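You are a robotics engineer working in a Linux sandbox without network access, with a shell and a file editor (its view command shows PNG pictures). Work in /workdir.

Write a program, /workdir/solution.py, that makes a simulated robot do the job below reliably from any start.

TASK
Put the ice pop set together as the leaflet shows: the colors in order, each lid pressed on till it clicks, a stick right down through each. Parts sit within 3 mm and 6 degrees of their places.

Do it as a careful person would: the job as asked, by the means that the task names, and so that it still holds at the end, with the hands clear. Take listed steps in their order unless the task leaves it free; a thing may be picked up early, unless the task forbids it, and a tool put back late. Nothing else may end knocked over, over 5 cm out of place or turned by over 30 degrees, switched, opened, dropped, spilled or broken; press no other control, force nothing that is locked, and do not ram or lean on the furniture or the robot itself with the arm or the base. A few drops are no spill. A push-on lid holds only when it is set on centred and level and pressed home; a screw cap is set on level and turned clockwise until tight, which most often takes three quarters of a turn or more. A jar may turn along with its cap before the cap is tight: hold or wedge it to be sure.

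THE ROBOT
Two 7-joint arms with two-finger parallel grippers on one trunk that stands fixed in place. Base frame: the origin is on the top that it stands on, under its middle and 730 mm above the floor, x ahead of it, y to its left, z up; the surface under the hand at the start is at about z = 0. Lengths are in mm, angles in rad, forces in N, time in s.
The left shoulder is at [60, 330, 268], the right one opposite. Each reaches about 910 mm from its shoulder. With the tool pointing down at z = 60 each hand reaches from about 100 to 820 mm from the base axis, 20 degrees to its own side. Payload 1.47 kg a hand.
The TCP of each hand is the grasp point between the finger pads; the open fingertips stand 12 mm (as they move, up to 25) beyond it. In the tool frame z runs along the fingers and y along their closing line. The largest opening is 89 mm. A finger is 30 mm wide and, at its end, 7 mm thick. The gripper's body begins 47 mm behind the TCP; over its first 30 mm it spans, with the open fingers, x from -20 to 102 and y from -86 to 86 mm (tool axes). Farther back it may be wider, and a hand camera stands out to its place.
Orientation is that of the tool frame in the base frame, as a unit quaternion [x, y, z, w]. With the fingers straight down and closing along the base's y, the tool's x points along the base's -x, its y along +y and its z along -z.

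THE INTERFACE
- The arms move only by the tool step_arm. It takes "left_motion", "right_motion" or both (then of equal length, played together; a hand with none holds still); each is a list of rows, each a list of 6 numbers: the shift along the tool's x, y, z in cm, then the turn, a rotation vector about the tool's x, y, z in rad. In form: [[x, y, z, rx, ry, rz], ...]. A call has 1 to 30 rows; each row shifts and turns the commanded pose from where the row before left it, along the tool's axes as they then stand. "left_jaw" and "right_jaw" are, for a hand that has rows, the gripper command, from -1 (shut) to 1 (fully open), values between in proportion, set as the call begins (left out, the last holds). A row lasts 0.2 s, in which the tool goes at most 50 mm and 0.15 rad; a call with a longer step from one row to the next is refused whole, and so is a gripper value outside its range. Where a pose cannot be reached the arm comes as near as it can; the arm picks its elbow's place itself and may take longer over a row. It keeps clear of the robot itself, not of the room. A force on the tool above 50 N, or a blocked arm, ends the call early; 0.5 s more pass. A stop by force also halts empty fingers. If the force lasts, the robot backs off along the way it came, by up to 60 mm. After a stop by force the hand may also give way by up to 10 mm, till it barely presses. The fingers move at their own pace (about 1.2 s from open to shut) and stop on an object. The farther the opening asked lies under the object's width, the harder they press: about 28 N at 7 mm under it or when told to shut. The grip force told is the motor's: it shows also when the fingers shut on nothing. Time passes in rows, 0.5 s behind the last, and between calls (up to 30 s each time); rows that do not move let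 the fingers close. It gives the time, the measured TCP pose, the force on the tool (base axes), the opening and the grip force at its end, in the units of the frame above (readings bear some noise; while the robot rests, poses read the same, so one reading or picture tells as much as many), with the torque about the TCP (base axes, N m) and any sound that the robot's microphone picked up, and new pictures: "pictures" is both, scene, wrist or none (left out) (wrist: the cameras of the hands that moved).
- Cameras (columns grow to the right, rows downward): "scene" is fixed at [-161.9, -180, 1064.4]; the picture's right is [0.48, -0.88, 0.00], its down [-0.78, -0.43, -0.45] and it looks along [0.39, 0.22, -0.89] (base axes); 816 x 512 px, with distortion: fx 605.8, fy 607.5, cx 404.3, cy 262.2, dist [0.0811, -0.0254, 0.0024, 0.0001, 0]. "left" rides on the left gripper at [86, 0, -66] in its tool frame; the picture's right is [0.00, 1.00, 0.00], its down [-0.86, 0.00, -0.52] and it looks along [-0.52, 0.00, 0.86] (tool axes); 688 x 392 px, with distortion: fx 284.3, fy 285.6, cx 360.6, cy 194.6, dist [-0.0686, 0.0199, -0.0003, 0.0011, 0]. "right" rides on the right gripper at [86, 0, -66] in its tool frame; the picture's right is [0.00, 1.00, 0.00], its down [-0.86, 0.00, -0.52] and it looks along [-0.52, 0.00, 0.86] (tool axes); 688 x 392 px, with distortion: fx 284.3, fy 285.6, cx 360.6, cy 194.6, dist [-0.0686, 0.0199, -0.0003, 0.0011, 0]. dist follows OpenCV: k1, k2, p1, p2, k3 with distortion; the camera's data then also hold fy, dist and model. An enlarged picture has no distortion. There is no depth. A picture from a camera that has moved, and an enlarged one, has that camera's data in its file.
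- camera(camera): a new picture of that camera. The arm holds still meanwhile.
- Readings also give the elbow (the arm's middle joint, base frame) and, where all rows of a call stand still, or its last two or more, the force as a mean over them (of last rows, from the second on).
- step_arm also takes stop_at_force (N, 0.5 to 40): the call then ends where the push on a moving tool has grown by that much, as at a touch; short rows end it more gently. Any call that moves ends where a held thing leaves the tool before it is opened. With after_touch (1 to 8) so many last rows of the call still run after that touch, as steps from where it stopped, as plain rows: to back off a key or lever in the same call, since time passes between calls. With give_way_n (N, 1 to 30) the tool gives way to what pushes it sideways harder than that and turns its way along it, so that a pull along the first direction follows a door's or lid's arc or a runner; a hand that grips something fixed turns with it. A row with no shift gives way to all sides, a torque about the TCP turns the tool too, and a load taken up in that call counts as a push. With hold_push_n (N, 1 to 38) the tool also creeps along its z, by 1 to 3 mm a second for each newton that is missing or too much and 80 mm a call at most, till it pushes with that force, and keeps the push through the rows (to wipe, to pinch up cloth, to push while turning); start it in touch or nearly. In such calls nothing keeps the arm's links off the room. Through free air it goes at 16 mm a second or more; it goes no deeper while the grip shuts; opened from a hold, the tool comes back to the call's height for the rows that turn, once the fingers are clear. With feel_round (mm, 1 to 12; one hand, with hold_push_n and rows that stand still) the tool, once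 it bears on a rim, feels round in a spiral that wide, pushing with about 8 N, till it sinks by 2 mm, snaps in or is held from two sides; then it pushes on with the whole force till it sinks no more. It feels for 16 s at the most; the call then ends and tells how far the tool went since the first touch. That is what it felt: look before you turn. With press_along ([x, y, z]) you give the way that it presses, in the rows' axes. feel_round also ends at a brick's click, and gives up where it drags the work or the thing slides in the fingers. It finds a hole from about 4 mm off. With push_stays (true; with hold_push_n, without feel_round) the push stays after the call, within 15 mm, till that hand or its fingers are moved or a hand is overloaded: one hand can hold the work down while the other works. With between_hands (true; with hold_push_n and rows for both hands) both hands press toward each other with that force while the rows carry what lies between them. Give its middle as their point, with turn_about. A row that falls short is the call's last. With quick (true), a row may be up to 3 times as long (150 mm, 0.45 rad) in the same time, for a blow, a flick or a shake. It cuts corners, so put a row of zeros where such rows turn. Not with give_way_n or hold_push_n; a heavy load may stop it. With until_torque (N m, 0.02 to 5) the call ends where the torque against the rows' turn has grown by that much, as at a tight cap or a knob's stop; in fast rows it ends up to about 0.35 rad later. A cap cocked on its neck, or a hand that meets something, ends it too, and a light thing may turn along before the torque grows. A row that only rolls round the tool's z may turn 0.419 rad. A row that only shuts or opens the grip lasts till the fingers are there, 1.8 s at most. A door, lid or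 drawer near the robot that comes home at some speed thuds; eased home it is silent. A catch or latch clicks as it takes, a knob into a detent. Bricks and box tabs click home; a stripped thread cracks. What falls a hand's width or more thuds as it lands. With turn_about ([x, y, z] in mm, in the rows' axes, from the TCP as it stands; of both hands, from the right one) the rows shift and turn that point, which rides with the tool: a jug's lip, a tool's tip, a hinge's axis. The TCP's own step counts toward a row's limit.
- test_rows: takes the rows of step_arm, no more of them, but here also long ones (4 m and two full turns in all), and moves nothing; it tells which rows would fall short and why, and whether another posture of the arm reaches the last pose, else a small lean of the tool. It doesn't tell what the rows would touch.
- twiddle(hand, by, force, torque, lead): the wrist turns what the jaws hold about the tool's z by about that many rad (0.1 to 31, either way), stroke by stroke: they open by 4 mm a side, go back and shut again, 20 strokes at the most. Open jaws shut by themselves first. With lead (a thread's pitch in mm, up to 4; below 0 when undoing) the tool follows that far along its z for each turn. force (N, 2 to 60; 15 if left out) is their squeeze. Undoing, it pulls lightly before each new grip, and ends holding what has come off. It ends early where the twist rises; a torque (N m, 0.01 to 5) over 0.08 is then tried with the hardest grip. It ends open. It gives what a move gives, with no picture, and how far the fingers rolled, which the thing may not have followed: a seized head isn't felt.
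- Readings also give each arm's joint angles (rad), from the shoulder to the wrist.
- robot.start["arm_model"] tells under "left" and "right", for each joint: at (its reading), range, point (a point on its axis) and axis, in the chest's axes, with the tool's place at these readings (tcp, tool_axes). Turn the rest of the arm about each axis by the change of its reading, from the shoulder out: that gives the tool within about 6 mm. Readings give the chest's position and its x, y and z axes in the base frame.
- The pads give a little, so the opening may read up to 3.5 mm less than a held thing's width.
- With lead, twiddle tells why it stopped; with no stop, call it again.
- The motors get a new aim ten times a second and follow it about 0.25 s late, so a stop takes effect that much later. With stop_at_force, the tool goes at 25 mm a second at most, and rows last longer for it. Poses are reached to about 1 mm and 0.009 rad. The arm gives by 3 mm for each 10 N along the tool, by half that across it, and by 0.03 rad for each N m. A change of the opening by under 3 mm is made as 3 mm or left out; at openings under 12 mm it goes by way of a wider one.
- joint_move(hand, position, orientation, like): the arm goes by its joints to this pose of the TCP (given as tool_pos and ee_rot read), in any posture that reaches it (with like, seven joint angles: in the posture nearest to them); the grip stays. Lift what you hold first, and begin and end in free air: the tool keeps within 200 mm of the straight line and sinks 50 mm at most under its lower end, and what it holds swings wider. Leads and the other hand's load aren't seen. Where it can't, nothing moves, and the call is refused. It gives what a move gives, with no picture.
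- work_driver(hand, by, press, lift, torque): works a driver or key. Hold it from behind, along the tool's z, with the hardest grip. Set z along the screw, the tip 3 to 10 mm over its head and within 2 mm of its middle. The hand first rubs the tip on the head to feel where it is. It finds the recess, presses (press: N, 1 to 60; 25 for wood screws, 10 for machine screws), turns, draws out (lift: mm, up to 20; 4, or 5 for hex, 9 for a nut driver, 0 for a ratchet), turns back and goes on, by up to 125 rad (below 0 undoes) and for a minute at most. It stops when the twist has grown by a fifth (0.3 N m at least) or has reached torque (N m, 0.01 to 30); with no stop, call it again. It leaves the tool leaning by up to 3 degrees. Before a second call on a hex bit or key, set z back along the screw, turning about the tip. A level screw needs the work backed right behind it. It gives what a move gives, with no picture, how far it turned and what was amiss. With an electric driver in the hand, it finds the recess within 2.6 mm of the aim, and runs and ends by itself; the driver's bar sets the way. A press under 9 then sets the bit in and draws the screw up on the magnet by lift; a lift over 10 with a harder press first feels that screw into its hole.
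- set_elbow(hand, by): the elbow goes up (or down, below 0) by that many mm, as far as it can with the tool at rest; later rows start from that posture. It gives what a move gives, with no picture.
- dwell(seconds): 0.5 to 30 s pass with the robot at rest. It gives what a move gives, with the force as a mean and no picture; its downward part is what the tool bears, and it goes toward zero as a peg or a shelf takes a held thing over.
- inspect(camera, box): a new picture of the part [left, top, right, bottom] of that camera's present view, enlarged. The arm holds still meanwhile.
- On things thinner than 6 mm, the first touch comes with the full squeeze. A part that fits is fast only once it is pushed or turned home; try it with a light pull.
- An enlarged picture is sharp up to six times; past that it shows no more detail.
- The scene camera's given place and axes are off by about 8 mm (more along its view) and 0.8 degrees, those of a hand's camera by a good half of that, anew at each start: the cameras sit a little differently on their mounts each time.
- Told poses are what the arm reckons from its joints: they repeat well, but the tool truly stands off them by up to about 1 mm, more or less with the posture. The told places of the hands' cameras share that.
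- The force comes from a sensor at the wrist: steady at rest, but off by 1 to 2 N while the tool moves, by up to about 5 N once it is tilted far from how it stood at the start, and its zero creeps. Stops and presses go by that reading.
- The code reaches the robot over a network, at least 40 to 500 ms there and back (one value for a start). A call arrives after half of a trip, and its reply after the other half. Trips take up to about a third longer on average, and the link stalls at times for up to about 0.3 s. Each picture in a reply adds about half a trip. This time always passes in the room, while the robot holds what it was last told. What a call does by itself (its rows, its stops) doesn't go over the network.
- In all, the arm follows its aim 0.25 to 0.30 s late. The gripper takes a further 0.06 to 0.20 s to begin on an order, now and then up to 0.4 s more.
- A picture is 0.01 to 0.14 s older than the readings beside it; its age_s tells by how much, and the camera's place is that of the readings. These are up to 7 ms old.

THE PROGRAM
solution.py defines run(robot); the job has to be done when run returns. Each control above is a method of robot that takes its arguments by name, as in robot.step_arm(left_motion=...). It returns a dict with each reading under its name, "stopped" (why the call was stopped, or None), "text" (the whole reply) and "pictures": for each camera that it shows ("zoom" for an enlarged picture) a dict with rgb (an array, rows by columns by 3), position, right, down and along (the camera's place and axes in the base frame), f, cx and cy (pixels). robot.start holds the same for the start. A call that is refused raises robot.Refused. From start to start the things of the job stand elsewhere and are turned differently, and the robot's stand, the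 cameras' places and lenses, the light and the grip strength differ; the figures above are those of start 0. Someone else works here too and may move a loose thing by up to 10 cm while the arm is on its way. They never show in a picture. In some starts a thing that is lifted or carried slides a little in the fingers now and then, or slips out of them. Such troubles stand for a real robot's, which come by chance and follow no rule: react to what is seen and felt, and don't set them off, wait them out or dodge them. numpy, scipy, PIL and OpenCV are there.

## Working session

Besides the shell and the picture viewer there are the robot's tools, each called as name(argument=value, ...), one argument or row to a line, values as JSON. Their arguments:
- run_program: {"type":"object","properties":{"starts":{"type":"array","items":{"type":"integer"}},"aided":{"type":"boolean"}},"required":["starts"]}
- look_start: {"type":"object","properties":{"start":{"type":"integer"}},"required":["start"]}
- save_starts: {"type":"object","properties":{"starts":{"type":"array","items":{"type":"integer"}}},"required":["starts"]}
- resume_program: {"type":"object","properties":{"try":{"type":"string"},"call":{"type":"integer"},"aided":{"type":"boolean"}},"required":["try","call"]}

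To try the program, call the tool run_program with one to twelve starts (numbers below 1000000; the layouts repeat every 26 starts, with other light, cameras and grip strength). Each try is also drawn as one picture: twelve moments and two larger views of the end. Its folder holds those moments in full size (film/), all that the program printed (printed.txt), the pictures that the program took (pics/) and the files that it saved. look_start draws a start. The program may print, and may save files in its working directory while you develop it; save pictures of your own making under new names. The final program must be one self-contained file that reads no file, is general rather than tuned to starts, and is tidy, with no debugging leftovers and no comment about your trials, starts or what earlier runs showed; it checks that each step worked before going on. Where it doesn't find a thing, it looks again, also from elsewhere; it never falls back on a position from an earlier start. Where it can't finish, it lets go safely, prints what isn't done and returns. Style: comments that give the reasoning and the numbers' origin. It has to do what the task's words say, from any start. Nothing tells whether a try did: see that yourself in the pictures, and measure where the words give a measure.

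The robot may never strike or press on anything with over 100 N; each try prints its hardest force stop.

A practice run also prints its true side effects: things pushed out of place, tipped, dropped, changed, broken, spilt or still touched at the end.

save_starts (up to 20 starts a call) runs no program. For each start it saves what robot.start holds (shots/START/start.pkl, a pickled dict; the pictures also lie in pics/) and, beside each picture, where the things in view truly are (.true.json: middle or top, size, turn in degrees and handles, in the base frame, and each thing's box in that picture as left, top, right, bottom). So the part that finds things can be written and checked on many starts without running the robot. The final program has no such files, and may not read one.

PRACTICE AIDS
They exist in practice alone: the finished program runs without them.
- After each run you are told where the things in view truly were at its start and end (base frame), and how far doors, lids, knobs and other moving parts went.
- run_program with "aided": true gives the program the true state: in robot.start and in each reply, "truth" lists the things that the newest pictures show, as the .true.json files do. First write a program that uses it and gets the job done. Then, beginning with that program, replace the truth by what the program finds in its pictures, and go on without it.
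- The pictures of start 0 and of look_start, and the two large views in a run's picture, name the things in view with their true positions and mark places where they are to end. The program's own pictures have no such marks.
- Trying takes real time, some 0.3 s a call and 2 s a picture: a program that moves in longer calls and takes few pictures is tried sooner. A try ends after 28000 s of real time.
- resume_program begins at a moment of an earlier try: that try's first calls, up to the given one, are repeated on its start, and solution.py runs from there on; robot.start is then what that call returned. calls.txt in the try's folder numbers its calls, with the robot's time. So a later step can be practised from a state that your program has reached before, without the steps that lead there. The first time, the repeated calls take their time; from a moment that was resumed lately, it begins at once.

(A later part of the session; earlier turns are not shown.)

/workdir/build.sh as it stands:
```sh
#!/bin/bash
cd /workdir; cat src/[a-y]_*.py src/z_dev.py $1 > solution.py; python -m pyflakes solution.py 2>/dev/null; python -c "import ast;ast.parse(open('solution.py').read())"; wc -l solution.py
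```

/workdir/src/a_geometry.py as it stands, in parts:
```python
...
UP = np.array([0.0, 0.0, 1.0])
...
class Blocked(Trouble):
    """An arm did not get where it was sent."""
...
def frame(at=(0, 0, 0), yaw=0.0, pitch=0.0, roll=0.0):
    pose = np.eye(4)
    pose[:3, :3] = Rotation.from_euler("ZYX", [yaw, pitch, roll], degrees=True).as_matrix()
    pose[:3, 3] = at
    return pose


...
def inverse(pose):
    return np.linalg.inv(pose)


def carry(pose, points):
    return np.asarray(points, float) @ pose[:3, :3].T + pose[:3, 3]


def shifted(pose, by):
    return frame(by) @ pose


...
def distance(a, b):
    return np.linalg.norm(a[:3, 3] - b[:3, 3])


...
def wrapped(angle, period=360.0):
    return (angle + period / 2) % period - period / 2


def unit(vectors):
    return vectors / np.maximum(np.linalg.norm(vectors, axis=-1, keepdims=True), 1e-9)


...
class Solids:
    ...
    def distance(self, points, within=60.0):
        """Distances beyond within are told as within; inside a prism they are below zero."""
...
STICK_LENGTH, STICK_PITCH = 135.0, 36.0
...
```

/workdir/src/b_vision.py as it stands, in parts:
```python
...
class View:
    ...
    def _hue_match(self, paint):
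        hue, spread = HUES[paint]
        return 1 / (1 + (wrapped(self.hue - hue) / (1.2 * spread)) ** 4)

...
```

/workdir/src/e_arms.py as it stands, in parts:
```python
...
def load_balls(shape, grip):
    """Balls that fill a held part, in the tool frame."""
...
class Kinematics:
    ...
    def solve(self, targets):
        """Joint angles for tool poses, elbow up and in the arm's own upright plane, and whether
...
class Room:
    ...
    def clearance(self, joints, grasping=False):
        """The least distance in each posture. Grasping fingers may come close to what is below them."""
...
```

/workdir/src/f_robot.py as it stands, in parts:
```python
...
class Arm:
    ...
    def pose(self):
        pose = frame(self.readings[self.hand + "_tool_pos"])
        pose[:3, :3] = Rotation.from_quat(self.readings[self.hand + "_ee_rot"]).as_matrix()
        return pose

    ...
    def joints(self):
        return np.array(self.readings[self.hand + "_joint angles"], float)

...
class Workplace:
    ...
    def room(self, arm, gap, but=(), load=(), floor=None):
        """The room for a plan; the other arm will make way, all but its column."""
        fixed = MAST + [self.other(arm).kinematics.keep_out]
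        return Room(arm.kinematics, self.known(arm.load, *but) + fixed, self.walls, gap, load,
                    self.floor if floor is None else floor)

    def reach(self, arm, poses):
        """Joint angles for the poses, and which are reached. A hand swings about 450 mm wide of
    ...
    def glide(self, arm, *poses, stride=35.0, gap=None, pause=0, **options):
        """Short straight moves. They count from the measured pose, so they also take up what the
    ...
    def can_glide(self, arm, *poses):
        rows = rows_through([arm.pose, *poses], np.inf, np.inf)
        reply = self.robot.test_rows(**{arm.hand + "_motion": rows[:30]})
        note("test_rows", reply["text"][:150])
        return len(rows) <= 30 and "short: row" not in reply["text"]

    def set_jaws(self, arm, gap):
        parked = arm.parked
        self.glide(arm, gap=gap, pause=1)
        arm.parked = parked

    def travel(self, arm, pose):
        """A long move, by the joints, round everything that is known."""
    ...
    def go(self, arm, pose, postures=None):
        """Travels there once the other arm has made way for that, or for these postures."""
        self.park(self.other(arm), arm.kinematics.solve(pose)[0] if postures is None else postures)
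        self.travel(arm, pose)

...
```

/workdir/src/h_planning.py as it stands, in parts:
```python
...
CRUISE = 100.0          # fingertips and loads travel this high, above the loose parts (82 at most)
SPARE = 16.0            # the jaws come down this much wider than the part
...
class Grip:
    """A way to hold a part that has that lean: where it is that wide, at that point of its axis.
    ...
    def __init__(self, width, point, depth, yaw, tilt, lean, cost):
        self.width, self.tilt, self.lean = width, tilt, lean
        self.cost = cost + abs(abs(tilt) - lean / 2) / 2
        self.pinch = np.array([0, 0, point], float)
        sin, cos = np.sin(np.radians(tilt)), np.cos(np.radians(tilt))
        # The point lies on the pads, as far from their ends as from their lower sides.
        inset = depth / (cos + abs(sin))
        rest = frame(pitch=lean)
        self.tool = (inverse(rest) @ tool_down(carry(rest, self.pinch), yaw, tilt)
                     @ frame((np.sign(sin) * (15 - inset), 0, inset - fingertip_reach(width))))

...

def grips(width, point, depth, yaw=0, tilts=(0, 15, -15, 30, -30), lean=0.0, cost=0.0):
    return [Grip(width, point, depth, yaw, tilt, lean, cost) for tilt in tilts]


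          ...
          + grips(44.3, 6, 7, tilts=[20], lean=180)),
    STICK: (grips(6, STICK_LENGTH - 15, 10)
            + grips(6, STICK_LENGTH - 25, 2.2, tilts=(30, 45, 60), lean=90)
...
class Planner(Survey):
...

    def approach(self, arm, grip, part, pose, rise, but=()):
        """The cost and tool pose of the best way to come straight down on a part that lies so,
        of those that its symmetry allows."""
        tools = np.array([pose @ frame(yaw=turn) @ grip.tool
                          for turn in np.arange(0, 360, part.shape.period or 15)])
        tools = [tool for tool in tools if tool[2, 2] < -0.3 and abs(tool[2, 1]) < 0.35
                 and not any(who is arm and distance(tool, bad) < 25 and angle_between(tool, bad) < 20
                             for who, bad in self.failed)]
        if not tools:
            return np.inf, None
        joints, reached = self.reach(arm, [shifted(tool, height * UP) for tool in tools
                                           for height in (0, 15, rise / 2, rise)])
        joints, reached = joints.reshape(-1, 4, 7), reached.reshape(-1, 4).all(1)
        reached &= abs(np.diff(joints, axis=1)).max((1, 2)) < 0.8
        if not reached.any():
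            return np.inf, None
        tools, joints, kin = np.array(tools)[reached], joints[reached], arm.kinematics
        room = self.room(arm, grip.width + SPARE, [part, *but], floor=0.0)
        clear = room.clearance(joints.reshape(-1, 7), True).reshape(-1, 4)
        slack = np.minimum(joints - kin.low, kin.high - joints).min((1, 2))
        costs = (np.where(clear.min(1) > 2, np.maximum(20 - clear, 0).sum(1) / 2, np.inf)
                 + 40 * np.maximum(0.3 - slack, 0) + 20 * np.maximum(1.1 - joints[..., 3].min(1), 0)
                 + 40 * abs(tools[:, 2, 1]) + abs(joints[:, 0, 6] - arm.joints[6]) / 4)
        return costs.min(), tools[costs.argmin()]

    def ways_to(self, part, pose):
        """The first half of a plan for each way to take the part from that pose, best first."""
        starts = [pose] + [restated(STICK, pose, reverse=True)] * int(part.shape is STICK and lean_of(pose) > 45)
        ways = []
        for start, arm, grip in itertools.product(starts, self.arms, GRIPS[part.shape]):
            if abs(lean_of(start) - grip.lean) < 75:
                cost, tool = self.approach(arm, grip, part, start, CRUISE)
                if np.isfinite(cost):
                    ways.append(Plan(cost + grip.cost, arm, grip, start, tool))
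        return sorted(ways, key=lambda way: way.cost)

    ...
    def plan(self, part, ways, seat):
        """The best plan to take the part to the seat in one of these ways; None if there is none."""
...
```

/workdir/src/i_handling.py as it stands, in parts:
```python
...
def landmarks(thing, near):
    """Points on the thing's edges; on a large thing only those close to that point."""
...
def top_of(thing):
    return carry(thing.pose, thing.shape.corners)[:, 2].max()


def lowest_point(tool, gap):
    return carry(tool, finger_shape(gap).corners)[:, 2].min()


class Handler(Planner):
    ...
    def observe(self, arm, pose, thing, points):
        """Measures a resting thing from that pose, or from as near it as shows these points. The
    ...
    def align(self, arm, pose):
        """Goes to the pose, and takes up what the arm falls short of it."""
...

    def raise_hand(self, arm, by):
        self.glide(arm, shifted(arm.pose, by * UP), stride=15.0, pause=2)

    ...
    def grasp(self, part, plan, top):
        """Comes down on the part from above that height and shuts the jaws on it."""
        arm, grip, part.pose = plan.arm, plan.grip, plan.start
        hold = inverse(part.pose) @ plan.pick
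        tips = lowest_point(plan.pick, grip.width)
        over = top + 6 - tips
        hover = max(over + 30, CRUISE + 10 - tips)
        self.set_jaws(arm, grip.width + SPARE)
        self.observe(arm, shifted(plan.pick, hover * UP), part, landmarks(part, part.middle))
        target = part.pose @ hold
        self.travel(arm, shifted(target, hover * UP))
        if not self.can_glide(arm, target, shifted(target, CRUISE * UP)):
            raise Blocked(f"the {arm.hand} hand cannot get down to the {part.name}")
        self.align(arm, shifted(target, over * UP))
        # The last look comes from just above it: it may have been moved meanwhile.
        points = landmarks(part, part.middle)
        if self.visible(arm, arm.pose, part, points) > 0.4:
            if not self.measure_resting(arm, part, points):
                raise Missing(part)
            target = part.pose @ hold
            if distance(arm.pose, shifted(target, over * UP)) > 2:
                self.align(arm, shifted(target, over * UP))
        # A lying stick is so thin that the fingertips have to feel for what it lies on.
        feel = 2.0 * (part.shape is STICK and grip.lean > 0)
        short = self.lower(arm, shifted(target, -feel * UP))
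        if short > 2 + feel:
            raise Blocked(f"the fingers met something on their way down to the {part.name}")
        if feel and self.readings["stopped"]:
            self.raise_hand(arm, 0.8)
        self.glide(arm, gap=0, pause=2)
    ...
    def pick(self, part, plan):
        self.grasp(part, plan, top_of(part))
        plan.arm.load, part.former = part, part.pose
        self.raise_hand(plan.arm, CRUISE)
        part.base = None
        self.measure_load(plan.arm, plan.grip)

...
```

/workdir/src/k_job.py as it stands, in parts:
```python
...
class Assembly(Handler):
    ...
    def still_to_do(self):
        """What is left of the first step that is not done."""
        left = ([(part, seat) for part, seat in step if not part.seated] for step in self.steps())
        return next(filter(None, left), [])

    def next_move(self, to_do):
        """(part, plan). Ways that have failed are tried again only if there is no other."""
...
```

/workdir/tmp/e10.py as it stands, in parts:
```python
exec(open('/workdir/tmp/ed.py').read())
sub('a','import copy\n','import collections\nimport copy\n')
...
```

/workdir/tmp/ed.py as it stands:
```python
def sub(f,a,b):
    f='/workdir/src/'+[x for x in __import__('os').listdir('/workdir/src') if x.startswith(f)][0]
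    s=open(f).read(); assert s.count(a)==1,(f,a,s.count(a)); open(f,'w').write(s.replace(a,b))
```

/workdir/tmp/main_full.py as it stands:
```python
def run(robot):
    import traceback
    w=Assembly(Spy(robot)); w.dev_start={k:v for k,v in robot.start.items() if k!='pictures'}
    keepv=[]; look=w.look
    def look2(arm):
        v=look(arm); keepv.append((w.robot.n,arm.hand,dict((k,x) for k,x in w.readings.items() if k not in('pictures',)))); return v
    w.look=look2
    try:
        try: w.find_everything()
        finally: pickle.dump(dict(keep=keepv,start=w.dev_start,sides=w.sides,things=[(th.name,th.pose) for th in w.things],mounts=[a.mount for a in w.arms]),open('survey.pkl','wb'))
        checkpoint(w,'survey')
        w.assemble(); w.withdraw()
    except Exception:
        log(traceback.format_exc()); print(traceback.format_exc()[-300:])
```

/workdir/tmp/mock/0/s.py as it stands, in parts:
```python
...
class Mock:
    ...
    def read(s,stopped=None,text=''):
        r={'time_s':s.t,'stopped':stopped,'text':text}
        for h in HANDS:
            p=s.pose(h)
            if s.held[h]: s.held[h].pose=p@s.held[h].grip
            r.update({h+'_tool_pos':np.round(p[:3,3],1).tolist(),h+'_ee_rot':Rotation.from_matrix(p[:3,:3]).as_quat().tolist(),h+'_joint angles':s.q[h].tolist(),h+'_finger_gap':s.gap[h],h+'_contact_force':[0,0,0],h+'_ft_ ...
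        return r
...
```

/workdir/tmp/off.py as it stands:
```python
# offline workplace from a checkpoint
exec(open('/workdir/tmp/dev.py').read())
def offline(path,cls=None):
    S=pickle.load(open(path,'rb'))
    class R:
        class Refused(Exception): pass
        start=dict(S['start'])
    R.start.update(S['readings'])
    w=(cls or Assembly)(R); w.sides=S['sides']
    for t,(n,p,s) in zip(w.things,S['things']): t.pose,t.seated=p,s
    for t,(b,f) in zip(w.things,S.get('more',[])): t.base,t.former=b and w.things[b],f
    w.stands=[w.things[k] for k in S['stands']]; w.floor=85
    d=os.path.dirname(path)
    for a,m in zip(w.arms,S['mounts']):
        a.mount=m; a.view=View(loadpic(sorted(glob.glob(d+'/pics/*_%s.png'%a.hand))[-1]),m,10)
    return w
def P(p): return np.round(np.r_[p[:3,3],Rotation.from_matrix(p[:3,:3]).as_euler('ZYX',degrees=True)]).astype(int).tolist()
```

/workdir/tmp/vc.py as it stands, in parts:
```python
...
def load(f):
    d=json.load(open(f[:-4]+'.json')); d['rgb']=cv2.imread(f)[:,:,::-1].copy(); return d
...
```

```bash
cd /workdir && python - <<'E'
exec(open('tmp/ed.py').read())
sub('b','''        return 1 / (1 + (wrapped(self.hue - hue) / (1.2 * spread)) ** 4)''','''        off = (180 - abs(abs(self.hue - hue) - 180)) / (1.2 * spread)
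        return 1 / (1 + np.square(off * off))''')
E
ls runs/029_start11/cp*; cat > tmp/t11.py <<'E'
exec(open('/workdir/tmp/off.py').read())
w=offline(sorted(glob.glob('runs/029_start11/cp_*'))[-1])
st=[s for s in w.stands if not s.seated][0]; print(P(st.pose))
for arm in w.arms:
  for width,point,depth,yaw in ((12,54,12,90),(56,57,12,0)):
    for tilt in (0,15,-15,30,-30,45,-45,60):
        g=Grip(width,point,depth,yaw,tilt,0,0)
        out=[]
        for turn in (0,180):
            tool=st.pose@frame(yaw=turn)@g.tool
            j,r=w.reach(arm,[shifted(tool,h*UP) for h in (0,15,50,100)])
            c=w.room(arm,width+16,[st],floor=0.).clearance(j,True)
            out.append('%s %s'%(r.astype(int),np.round(c)))
        print(arm.hand,width,tilt,*out,sep='  ')
E
python tmp/t11.py
```

```text
runs/029_start11/cp_063.pkl
runs/029_start11/cp_090.pkl
[71, 244, 0, 59, 0, 0]
left  12  0  [0 0 0 0] [-83. -50. -52. -57.]  [0 0 0 0] [-83. -50. -50. -57.]
left  12  15  [0 0 0 0] [-91. -73. -68. -74.]  [0 0 0 1] [-31. -31. -38. -39.]
left  12  -15  [0 0 0 1] [-21. -34. -38. -38.]  [0 0 0 0] [-91. -73. -68. -74.]
left  12  30  [0 0 0 0] [-62. -62. -62. -83.]  [0 0 1 1] [-14. -26. -39. -39.]
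left  12  -30  [0 0 1 1] [ -3. -10. -15. -20.]  [0 0 0 0] [-62. -62. -62. -83.]
left  12  45  [0 0 0 0] [-53. -53. -53. -68.]  [1 1 1 1] [ -2. -17. -26. -26.]
left  12  -45  [1 1 1 1] [10. 10. 10. -9.]  [0 0 0 0] [-53. -53. -53. -68.]
left  12  60  [0 0 0 1] [-48. -48. -48. -47.]  [0 0 0 1] [ 8. -2. -4. -4.]
left  56  0  [0 0 0 0] [-82. -50. -56. -56.]  [0 0 0 0] [-82. -50. -52. -53.]
left  56  15  [0 0 0 0] [-88. -81. -73. -70.]  [0 0 0 1] [-30. -35. -49. -56.]
left  56  -15  [0 0 0 1] [-21. -33. -35. -35.]  [0 0 0 0] [-88. -81. -73. -70.]
left  56  30  [0 0 0 0] [-82. -76. -81. -83.]  [0 0 1 1] [-14. -29. -46. -48.]
left  56  -30  [0 0 1 1] [  0.  -7.  -9. -13.]  [0 0 0 0] [-82. -76. -81. -83.]
left  56  45  [0 0 0 0] [-67. -67. -67. -70.]  [0 0 0 1] [ -3. -18. -29. -29.]
left  56  -45  [1 1 1 1] [ 3.  3.  3. -3.]  [0 0 0 0] [-67. -67. -67. -76.]
left  56  60  [0 0 0 0] [-72. -72. -72. -52.]  [0 0 0 0] [-34. -35. -35. -32.]
right  12  0  [1 1 1 1] [-97. -97. -82. -87.]  [1 1 1 1] [-97. -97. -80. -87.]
right  12  15  [1 1 1 1] [-115. -102.  -95. -104.]  [1 1 1 1] [-56. -61. -68. -69.]
right  12  -15  [1 1 1 1] [-52. -63. -66. -68.]  [1 1 1 1] [-115. -102.  -95. -104.]
right  12  30  [1 1 1 1] [ -88.  -91.  -92. -108.]  [1 1 1 1] [-39. -54. -69. -69.]
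right  12  -30  [1 1 1 1] [-42. -42. -45. -50.]  [1 1 1 1] [ -88.  -91.  -92. -108.]
right  12  45  [1 1 1 1] [-83. -69. -74. -93.]  [1 1 1 1] [-33. -42. -56. -56.]
right  12  -45  [1 1 1 1] [-20. -20. -24. -39.]  [1 1 1 1] [-83. -69. -78. -93.]
right  12  60  [0 0 0 0] [-76. -76. -65. -72.]  [1 1 1 1] [-24. -34. -34. -34.]
right  56  0  [1 1 1 1] [-97. -97. -86. -86.]  [1 1 1 1] [-97. -97. -82. -83.]
right  56  15  [1 1 1 1] [-117. -110. -103. -100.]  [1 1 1 1] [-55. -65. -79. -86.]
right  56  -15  [1 1 1 1] [-48. -63. -65. -65.]  [1 1 1 1] [-117. -110. -103. -100.]
right  56  30  [1 1 1 1] [-111. -111. -111. -108.]  [1 1 1 1] [-39. -54. -71. -78.]
right  56  -30  [1 1 1 1] [-38. -39. -39. -42.]  [1 1 1 1] [-111. -111. -111. -108.]
right  56  45  [0 0 0 0] [-91. -90. -96. -94.]  [1 1 1 1] [-31. -43. -59. -59.]
right  56  -45  [1 1 1 1] [-25. -27. -27. -33.]  [0 0 0 0] [-91. -90. -96. -94.]
right  56  60  [0 0 0 0] [-79. -79. -79. -80.]  [1 1 1 1] [-34. -35. -35. -33.]
```

View /workdir/runs/029_start11/film.png

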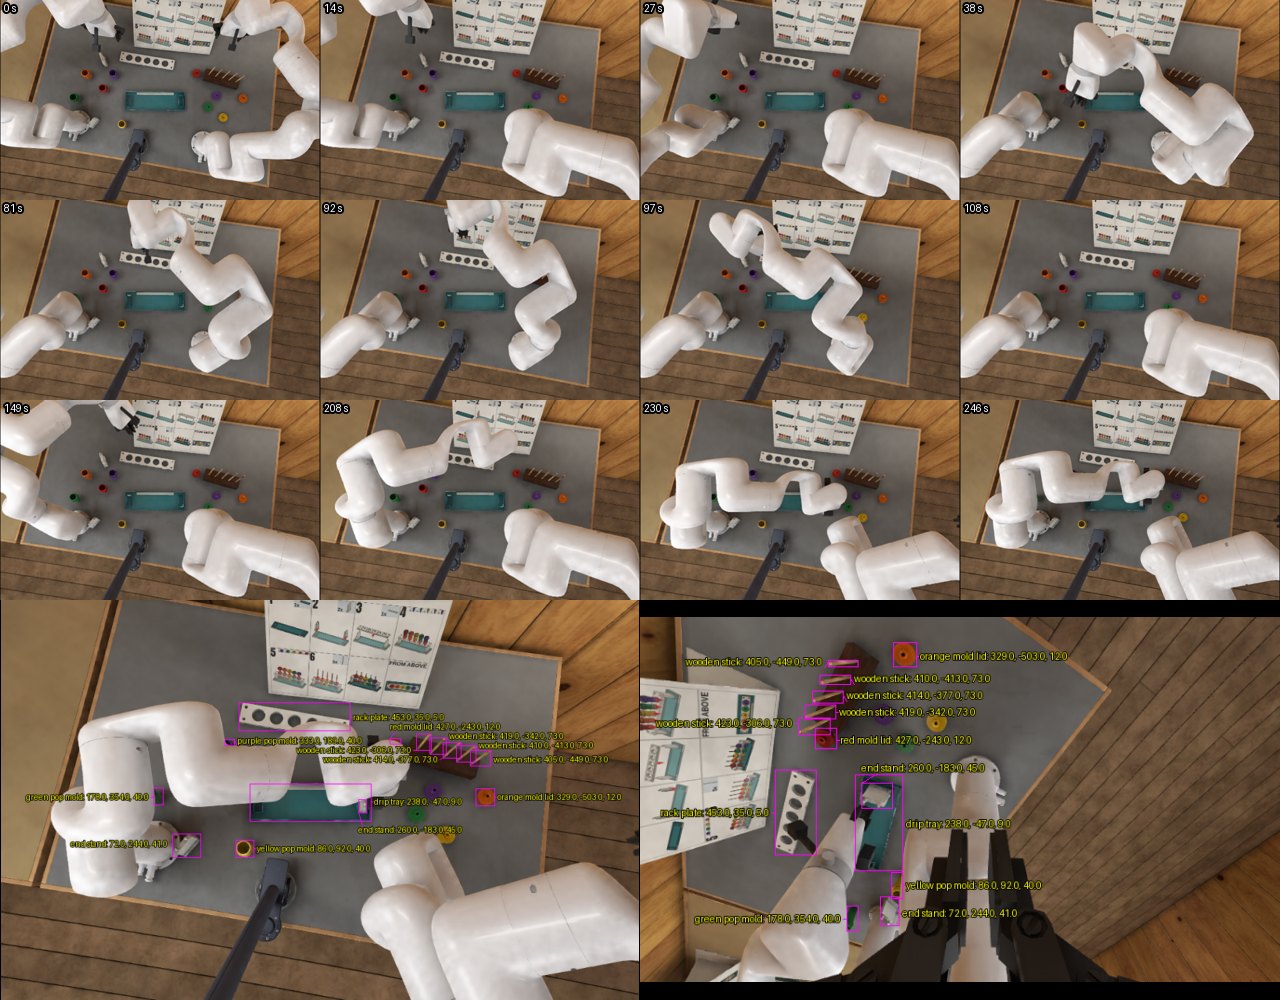

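```bash
cd /workdir && ls shots | tr '\n' ' '; ls shots/11 shots/11/pics; python - <<'E'
import json,glob,collections
d=json.load(open(glob.glob('/workdir/shots/11/pics/*scene.true.json')[0])); print(type(d), (d if isinstance(d,list) else d['things'])[:3] )
for s in range(26):
    T={}
    for f in glob.glob(f'/workdir/shots/{s}/pics/*.true.json'):
        d=json.load(open(f)); 
        for t in (d if isinstance(d,list) else d['things']): T[t['name'],tuple(t['centre'])]=t
    print(s,len(T),end='; ')
print(set(n for n,c in T))
E
ls tmp/*.py | tr '\n' ' '
```

```text
0 1 10 11 12 13 14 15 16 17 18 19 2 20 21 22 23 24 25 3 4 5 6 7 8 9 shots/11:
pics
start.pkl

shots/11/pics:
000_left.json
000_left.png
000_left.true.json
000_right.json
000_right.png
000_right.true.json
000_scene.json
000_scene.png
000_scene.true.json
<class 'dict'> [{'name': 'drip tray', 'centre': [238.0, -47.0, 9.0], 'size': [320.0, 100.0, 18.0], 'yaw': 99.0, 'tilt': 0, 'foot_top_z': [0.0, 18.0], 'box': [318, 234, 473, 283]}, {'name': 'end stand', 'centre': [407.0, 264.0, 41.0], 'size': [20.0, 56.0, 82.0], 'yaw': -60.0, 'tilt': 0, 'foot_top_z': [0.0, 82.0], 'box': [251, 134, 275, 172]}, {'name': 'end stand', 'centre': [72.0, 244.0, 41.0], 'size': [20.0, 56.0, 82.0], 'yaw': 60.0, 'tilt': 0, 'foot_top_z': [0.0, 82.0], 'box': [219, 299, 255, 329]}]
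0 16; 1 16; 2 16; 3 16; 4 16; 5 16; 6 16; 7 16; 8 16; 9 16; 10 16; 11 16; 12 16; 13 16; 14 16; 15 16; 16 16; 17 16; 18 16; 19 16; 20 16; 21 16; 22 16; 23 16; 24 16; 25 16; {'green pop mold', 'red pop mold', 'end stand', 'drip tray', 'yellow pop mold', 'wooden stick', 'yellow mold lid', 'rack plate', 'purple pop mold', 'red mold lid', 'orange pop mold'}
tmp/cal0.py tmp/cal1.py tmp/dev.py tmp/e1.py tmp/e10.py tmp/e2.py tmp/e3.py tmp/e4.py tmp/e5.py tmp/e6.py tmp/e7.py tmp/e8.py tmp/e9.py tmp/ed.py tmp/fing.py tmp/lay.py tmp/main_final.py tmp/main_full.py tmp/main_p.py tmp/main_r.py tmp/main_survey.py tmp/main_x.py tmp/mk.py tmp/mock.py tmp/mont.py tmp/off.py tmp/pole.py tmp/prof.py tmp/sheet.py tmp/slides.py tmp/sm.py tmp/t1.py tmp/t11.py tmp/t6.py tmp/t_arm.py tmp/t_board.py tmp/t_dim.py tmp/t_dim2.py tmp/t_fit.py tmp/t_fit2.py tmp/t_g.py tmp/t_id.py tmp/t_kin.py tmp/t_self.py tmp/t_set.py tmp/t_stick.py tmp/t_w2.py tmp/t_wall.py tmp/t_way3.py tmp/t_way3b.py tmp/t_wood.py tmp/tab.py tmp/vc.py 
```

```bash
cd /workdir && cat tmp/mock.py; cat tmp/main_survey.py; cat tmp/lay.py | head -30
```

```text
# offline stand-in for the robot: kinematics, flat-shaded pictures, crude grasping
import json,glob,pickle,time,sys,os
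PAINT={'red':(170,25,20),'orange':(200,85,15),'yellow':(200,160,20),'green':(30,130,55),'purple':(95,40,140),'teal':(30,95,102),'brown':(60,32,20),'wood':(190,140,90),'white':(200,200,198)}
class Mock:
    class Refused(Exception): pass
    def __init__(s,layout,things,wall):
        d=pickle.load(open(f'/workdir/shots/{layout}/start.pkl','rb')); s.d=d; s.things=things; s.wall=wall
        s.k={h:Kinematics(d,h) for h in HANDS}; s.q={h:np.array(d[h+'_joint angles']) for h in HANDS}; s.gap={h:88.8 for h in HANDS}; s.held={h:None for h in HANDS}; s.t=0
        s.cam={h:{k:v for k,v in d['pictures'][h].items() if k!='rgb'} for h in HANDS}
        s.start=dict(d); s.start.update(s.read()); s.start['pictures']={h:s.pic(h) for h in HANDS}
    def pose(s,h): return s.k[h].forward(s.q[h])[0][0]
    def read(s,stopped=None,text=''):
        r={'time_s':s.t,'stopped':stopped,'text':text}
        for h in HANDS:
            p=s.pose(h)
            if s.held[h]: s.held[h].pose=p@s.held[h].grip
            r.update({h+'_tool_pos':np.round(p[:3,3],1).tolist(),h+'_ee_rot':Rotation.from_matrix(p[:3,:3]).as_quat().tolist(),h+'_joint angles':s.q[h].tolist(),h+'_finger_gap':s.gap[h],h+'_contact_force':[0,0,0],h+'_ft_torque':[0,0,0],h+'_grasp_force':0})
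        return r
    def pic(s,h,box=None):
        c=dict(s.cam[h]); p=s.pose(h)@TOOL_TO_CAMERA; c.update(position=p[:3,3],right=p[:3,0],down=p[:3,1],along=p[:3,2]); W,H=688,392
        if box:
            z=688/(box[2]-box[0]); c.pop('dist'); c.pop('fy'); c.update(f=c['f']*z,cx=(c['cx']-box[0])*z,cy=(c['cy']-box[1])*z); H=int((box[3]-box[1])*z)
        c['rgb']=np.full((H,W,3),100,np.uint8); v=View(c,np.eye(4),s.gap[h],np.full(3,100.)); im=c['rgb']
        g=np.mgrid[0:W:4,0:H:4].T; P=v.onto(g.reshape(-1,2),0).reshape(g.shape[:2]+(3,))
        im[cv2.resize((P@s.wall[0]-s.wall[1]).astype(np.float32),(W,H))>0]=(170,115,55)
        def key(t):
            if t.shape in(BOARD,TRAY,BLOCK): return -100
            return t.middle[2]+(0 if t.shape is not PLATE else -40)
        for t in sorted(s.things,key=key):
            if not v.window(t): continue
            m=v.draw(t.shape,t.pose)>0
            if t.shape is STICK and t.pose[2,3]<30 and t.pose[2,2]>.9: m=v.draw(Shape([lathe((3,25 if t.pose[2,3]<10 else 85),(3,135))]),t.pose)>0
            im[m]=PAINT[t.paint]
            for paint,loop in t.shape.marks:
                px=np.rint(np.clip(v.project(carry(t.pose,loop)),-3000,3000)*16).astype(np.int32)
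                if paint=='light': cv2.fillPoly(im,[px],tuple(int(x*.4) for x in PAINT[t.paint]),cv2.LINE_8,4)
                elif t.shape is TRAY: cv2.fillPoly(im,[px],PAINT['white'],cv2.LINE_8,4)
        im[v.draw(finger_shape(s.gap[h]),s.pose(h))>0]=20
        return c
    def camera(s,camera): return {'pictures':{camera:s.pic(camera)},'text':''}
    def inspect(s,camera,box): return {'pictures':{'zoom':s.pic(camera,box)},'text':''}
    def dwell(s,seconds): s.t+=seconds; return s.read()
    def joint_move(s,hand,position,orientation,like): s.q[hand]=np.array(like); s.t+=2; return s.read()
    def test_rows(s,**k): return {'text':''}
    def step_arm(s,**k):
        h='left' if 'left_motion' in k else 'right'; p=s.pose(h); stopped=None; text=''
        assert 1<=len(k[h+'_motion'])<=30
        if h+'_jaw' in k:
            g=(k[h+'_jaw']+1)*44.4
            if s.held[h] and g>s.gap[h]: s.held[h]=None
            if not s.held[h]:
                for t in s.things:
                    if g<s.gap[h] and t.shape not in(BOARD,TRAY,BLOCK) and Solids([t]).distance(carry(p,[(0,0,15)]))[0]<1:
                        w={MOLD:37,LID:16,STICK:6,PLATE:56}.get(t.shape) or (12 if abs(p[:3,1]@t.pose[:3,0])>.7 else 56)
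                        if g<w: s.held[h]=t; t.grip=inverse(p)@t.pose; g=w; break
                s.gap[h]=g
        for r in k[h+'_motion']:
            assert np.linalg.norm(r[:3])<=5 and np.linalg.norm(r[3:])<=.15
            p=p@screw(np.r_[np.array(r[:3])*10,np.degrees(r[3:])]); s.t+=.2
        t=s.held[h]
        if t and ('stop_at_force' in k or 'hold_push_n' in k):
            tray=[x for x in s.things if x.shape is TRAY][0]; l=(inverse(tray.pose)@p@t.grip)[:3,3]
            z={STAND:4,PLATE:72,MOLD:20,LID:90,STICK:23}[t.shape] if abs(l[0])<160 and abs(l[1])<20 else 0
            if l[2]<z or 'hold_push_n' in k:
                p=shifted(p,(z-l[2])*UP); stopped='touch' if 'stop_at_force' in k else None; text='sound: a click' if t.shape is LID else ''
        q,ok=s.k[h].solve(p)
        if not ok[0]: print('MOCK unreachable',h,p[:3,3].round(),q.round(2))
        if distance(p,s.pose(h))>1e-6 or angle_between(p,s.pose(h))>1e-6: s.q[h]=q[0]
        return s.read(stopped,text)
def run(robot):
    w=Survey(Spy(robot)); t=time.process_time()
    keep=[]
    look=w.look
    def look2(arm):
        v=look(arm); keep.append((w.robot.n,arm.hand,dict((k,x) for k,x in w.readings.items() if k not in('pictures',)))); return v
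    w.look=look2
    try:
        w.find_everything()
        log('walls',w.walls,'cpu',time.process_time()-t)
        for th in w.things: note(th.name,th.pose)
        for arm in w.arms[::-1]: w.calibrate(arm)
        for arm in w.arms: w.park(arm)
    finally:
        pickle.dump(dict(keep=keep,start={k:v for k,v in robot.start.items() if k!='pictures'},walls=w.walls,things=[(th.name,th.pose) for th in w.things],mounts=[a.mount for a in w.arms]),open('survey.pkl','wb'))
    log('cpu',time.process_time()-t)
import json, glob, numpy as np, pickle
L={}
for s in range(26):
    T={}
    for c in ['scene','left','right']:
        for t in json.load(open(f'shots/{s}/pics/000_{c}.true.json'))['things']:
            T[(t['name'],tuple(t['centre']))]=t
    L[s]=list(T.values())
    out=[]
    for (n,c),t in sorted(T.items()):
        nn=n.replace(' pop mold','M').replace(' mold lid','L').replace('wooden ','').replace('drip ','').replace('end ','').replace('rack ','')
        out.append(f"{nn}({c[0]:.0f},{c[1]:.0f}"+(f",{t['yaw']:.0f}" if nn in('tray','stand','plate') else '')+")")
    print(s,' '.join(out))
pickle.dump(L,open('tmp/lay.pkl','wb'))
print({(t['name'],tuple(t['size'])) for s in L for t in L[s]})
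print({k for s in L for t in L[s] for k in t})
```

```bash
cd /workdir && sed -i 's/for tilt in (0,15,-15,30,-30,45,-45,60)/for tilt in (-45,-52,-60,-68,52)/; s/for arm in w.arms:/for arm in w.arms[:1]:/' tmp/t11.py && python tmp/t11.py
```

```text
[71, 244, 0, 59, 0, 0]
left  12  -45  [1 1 1 1] [10. 10. 10. -9.]  [0 0 0 0] [-53. -53. -53. -68.]
left  12  -52  [1 1 1 1] [10. 10. 10. -3.]  [0 0 0 1] [-51. -51. -51. -59.]
left  12  -60  [1 1 1 1] [ 2. 11. 11.  4.]  [0 0 0 1] [-48. -48. -48. -49.]
left  12  -68  [1 1 1 1] [-13.   2.  12.  11.]  [0 1 1 1] [-45. -45. -45. -43.]
left  12  52  [0 0 0 1] [-51. -51. -51. -59.]  [0 0 1 1] [ -1. -14. -16. -17.]
left  56  -45  [1 1 1 1] [ 3.  3.  3. -3.]  [0 0 0 0] [-67. -67. -67. -76.]
left  56  -52  [1 1 1 1] [-18. -17. -15. -10.]  [0 0 0 0] [-66. -66. -65. -74.]
left  56  -60  [1 1 1 1] [-34. -35. -35. -32.]  [0 0 0 0] [-72. -72. -72. -70.]
left  56  -68  [1 1 1 1] [-41. -43. -47. -49.]  [1 0 0 1] [-73. -73. -73. -66.]
left  56  52  [0 0 0 0] [-66. -66. -65. -66.]  [0 0 0 0] [-18. -17. -17. -17.]
```

```bash
cd /workdir && python - <<'E'
exec(open('tmp/ed.py').read())
sub('h','''        self.cost = cost + abs(abs(tilt) - lean / 2) / 2
''','''        self.cost = cost + abs(abs(tilt) - lean / 2) / 2
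        # A steep tilt serves to reach under the robot's shoulder; there the way up has to slant.
        self.slant = 0.7 * (abs(tilt) > 40 and not lean)
''')
sub('h','''def grips(width, point, depth, yaw=0, tilts=(0, 15, -15, 30, -30), lean=0.0, cost=0.0):
    return''','''def way_up(tool, slant):
    """A hand's way for each mm of height; on a slant it also draws back."""
    return UP - slant * unit(tool[:3, 2] * (1, 1, 0))


def grips(width, point, depth, yaw=0, tilts=(0, 15, -15, 30, -30, 45, -45, 60), lean=0.0, cost=0.0):
    return''')
sub('h','''STICK: (grips(6, STICK_LENGTH - 15, 10)''','''STICK: (grips(6, STICK_LENGTH - 15, 10, tilts=(0, 15, -15, 30, -30))''')
sub('h','''    def approach(self, arm, grip, part, pose, rise, but=()):
        """The cost and tool pose of the best way to come straight down on a part that lies so,
        of those that its symmetry allows."""''','''    def approach(self, arm, grip, part, pose, rise, but=(), slant=0.0):
        """The cost and tool pose of the best way to come down on a part that lies so, of those
        that its symmetry allows."""''')
sub('h','''[shifted(tool, height * UP) for tool in tools
''','''[shifted(tool, height * way_up(tool, slant)) for tool in tools
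''')
sub('h','''        slack = np.minimum(joints''','''        if slant:
            room = self.room(arm, grip.width, [part], load_balls(part.shape, inverse(grip.tool)), floor=0.0)
            clear[:, 2] = np.minimum(clear[:, 2], room.clearance(joints[:, 2]))
        slack = np.minimum(joints''')
sub('h','''self.approach(arm, grip, part, start, CRUISE)''','''self.approach(arm, grip, part, start, CRUISE, slant=grip.slant)''')
sub('i','''        self.set_jaws(arm, grip.width + SPARE)
        self.observe(arm, shifted(plan.pick, hover * UP), part, landmarks(part, part.middle))
        target = part.pose @ hold
        self.travel(arm, shifted(target, hover * UP))
        if not self.can_glide(arm, target, shifted(target, CRUISE * UP)):
            raise Blocked(f"the {arm.hand} hand cannot get down to the {part.name}")
        self.align(arm, shifted(target, over * UP))''','''        up = way_up(plan.pick, grip.slant)
        self.set_jaws(arm, grip.width + SPARE)
        self.observe(arm, shifted(plan.pick, hover * up), part, landmarks(part, part.middle))
        target = part.pose @ hold
        self.travel(arm, shifted(target, hover * up))
        if not self.can_glide(arm, target, shifted(target, CRUISE * up)):
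            raise Blocked(f"the {arm.hand} hand cannot get down to the {part.name}")
        self.align(arm, shifted(target, over * up))''')
sub('i','''            if distance(arm.pose, shifted(target, over * UP)) > 2:
                self.align(arm, shifted(target, over * UP))''','''            if distance(arm.pose, shifted(target, over * up)) > 2:
                self.align(arm, shifted(target, over * up))''')
sub('i','''        self.raise_hand(plan.arm, CRUISE)
''','''        self.raise_hand(plan.arm, CRUISE, plan.grip.slant)
''')
sub('i','''    def raise_hand(self, arm, by):
        self.glide(arm, shifted(arm.pose, by * UP), stride=15.0, pause=2)''','''    def raise_hand(self, arm, by, slant=0.0):
        self.glide(arm, shifted(arm.pose, by * way_up(arm.pose, slant)), stride=15.0, pause=2)''')
E
cat > tmp/simplan.py <<'E'
# plays the planner through a job, without the robot; simplan.py CP [seed...]
exec(open('/workdir/tmp/off.py').read())
def short(n): n=n.split(); return n[0][0]+n[1][0].upper() if len(n)>1 else n[0][2]
def teleport(w,arm,pose,gap=None):
    j=arm.kinematics.solve(pose)[0][0]; w.readings[arm.hand+'_joint angles']=j.tolist(); w.readings[arm.hand+'_tool_pos']=pose[:3,3].tolist(); w.readings[arm.hand+'_ee_rot']=Rotation.from_matrix(pose[:3,:3]).as_quat().tolist()
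    if gap is not None: w.readings[arm.hand+'_finger_gap']=gap
def kinematic(w):
    def turn_joints(arm,pose,like):
        teleport(w,arm,pose); w.readings[arm.hand+'_joint angles']=like.tolist()
        if arm.load: arm.load.pose=pose@arm.load.grip
        return True
    w.turn_joints=turn_joints
def do_move(w,part,plan,travel):
    arm=plan.arm; g=plan.grip; part.pose=plan.start
    if travel:
        tips=lowest_point(plan.pick,g.width); hover=max(top_of(part)+36-tips,CRUISE+10-tips); up=way_up(plan.pick,g.slant)
        w.readings[arm.hand+'_finger_gap']=g.width+SPARE
        w.go(arm,shifted(plan.pick,hover*up)); teleport(w,arm,shifted(plan.pick,CRUISE*up),g.width)
        part.grip=inverse(plan.pick)@part.pose; arm.load=part
        try: w.go(arm,shifted(plan.place,plan.seat.rise*UP))
        except Blocked: arm.load=None; part.pose=plan.start; raise
        arm.load=None
    part.pose=plan.seat.pose; part.seated=bool(plan.seat.supports); part.base=None
    if travel: teleport(w,arm,shifted(plan.place,max(max(top_of(part)+35,CRUISE+10)-lowest_point(plan.place,g.width+10),0)*UP))
def play(w,travel=True,until=None):
    out=[]; kinematic(w); w.stands.sort(key=lambda stand: carry(inverse(w.tray.pose), stand.middle)[0]); worst=0
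    for n in range(45):
        to_do=w.still_to_do()
        if not to_do or (until and until.seated): break
        t=time.time()
        try: part,plan=w.next_move(to_do)
        except Trouble as e: out.append('FAIL %s %s'%(e,P(to_do[0][0].pose))); break
        worst=max(worst,time.time()-t)
        out.append('%s%s%s%s'%(short(part.name),'<>'[plan.arm.hand=='right'],plan.grip.tilt or '','~'*(not plan.seat.supports)))
        try: do_move(w,part,plan,travel)
        except Blocked as e: out.append('[%s]'%e); w.failed.append((plan.arm,plan.pick))
    else: out.append('LOOP')
    return ' '.join(out)+' (%.0fs)'%worst
if __name__=='__main__':
    for r in sys.argv[1:]:
        w=offline(sorted(glob.glob('/workdir/runs/%s/cp_*'%r))[0]); print(r,play(w),flush=True)
E
time python tmp/simplan.py 029_start11 027_start6
```

```text
029_start11 a< a<-45 rP> rM> oM<-15 yM> gM<-30 pM< rL< oL> yL>-30~ yL< gL<-15~ gL< pL> i> i> i> i> i> (2s)
027_start6 a<15 a>-15 rP< rM> oM>-30 yM> gM>-45 pM<-30 rL> oL> yL> gL> pL> i> i> i> i> i> (0s)
real	0m22.225s
user	0m22.331s
sys	0m0.060s
```

```bash
cd /workdir && python - <<'E'
exec(open('tmp/ed.py').read())
sub('h','''        self.cost = cost + abs(abs(tilt) - lean / 2) / 2
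        # A steep tilt serves to reach under the robot's shoulder; there the way up has to slant.
        self.slant = 0.7 * (abs(tilt) > 40 and not lean)
''','''        # A steep tilt serves to reach under the robot's shoulder; there the way up has to slant.
        self.slant = 0.7 * (abs(tilt) > 40 and not lean)
        self.cost = cost + abs(abs(tilt) - lean / 2) / 2 + 40 * self.slant
''')
E
python tmp/simplan.py 027_start6; ./build.sh tmp/main_full.py
```

```text
027_start6 a<15 a>-15 rP< rM> oM>-30 yM> gM>-30 pM<-30 rL> oL> yL> gL> pL> i> i> i> i> i> (0s)
2292 solution.py
```

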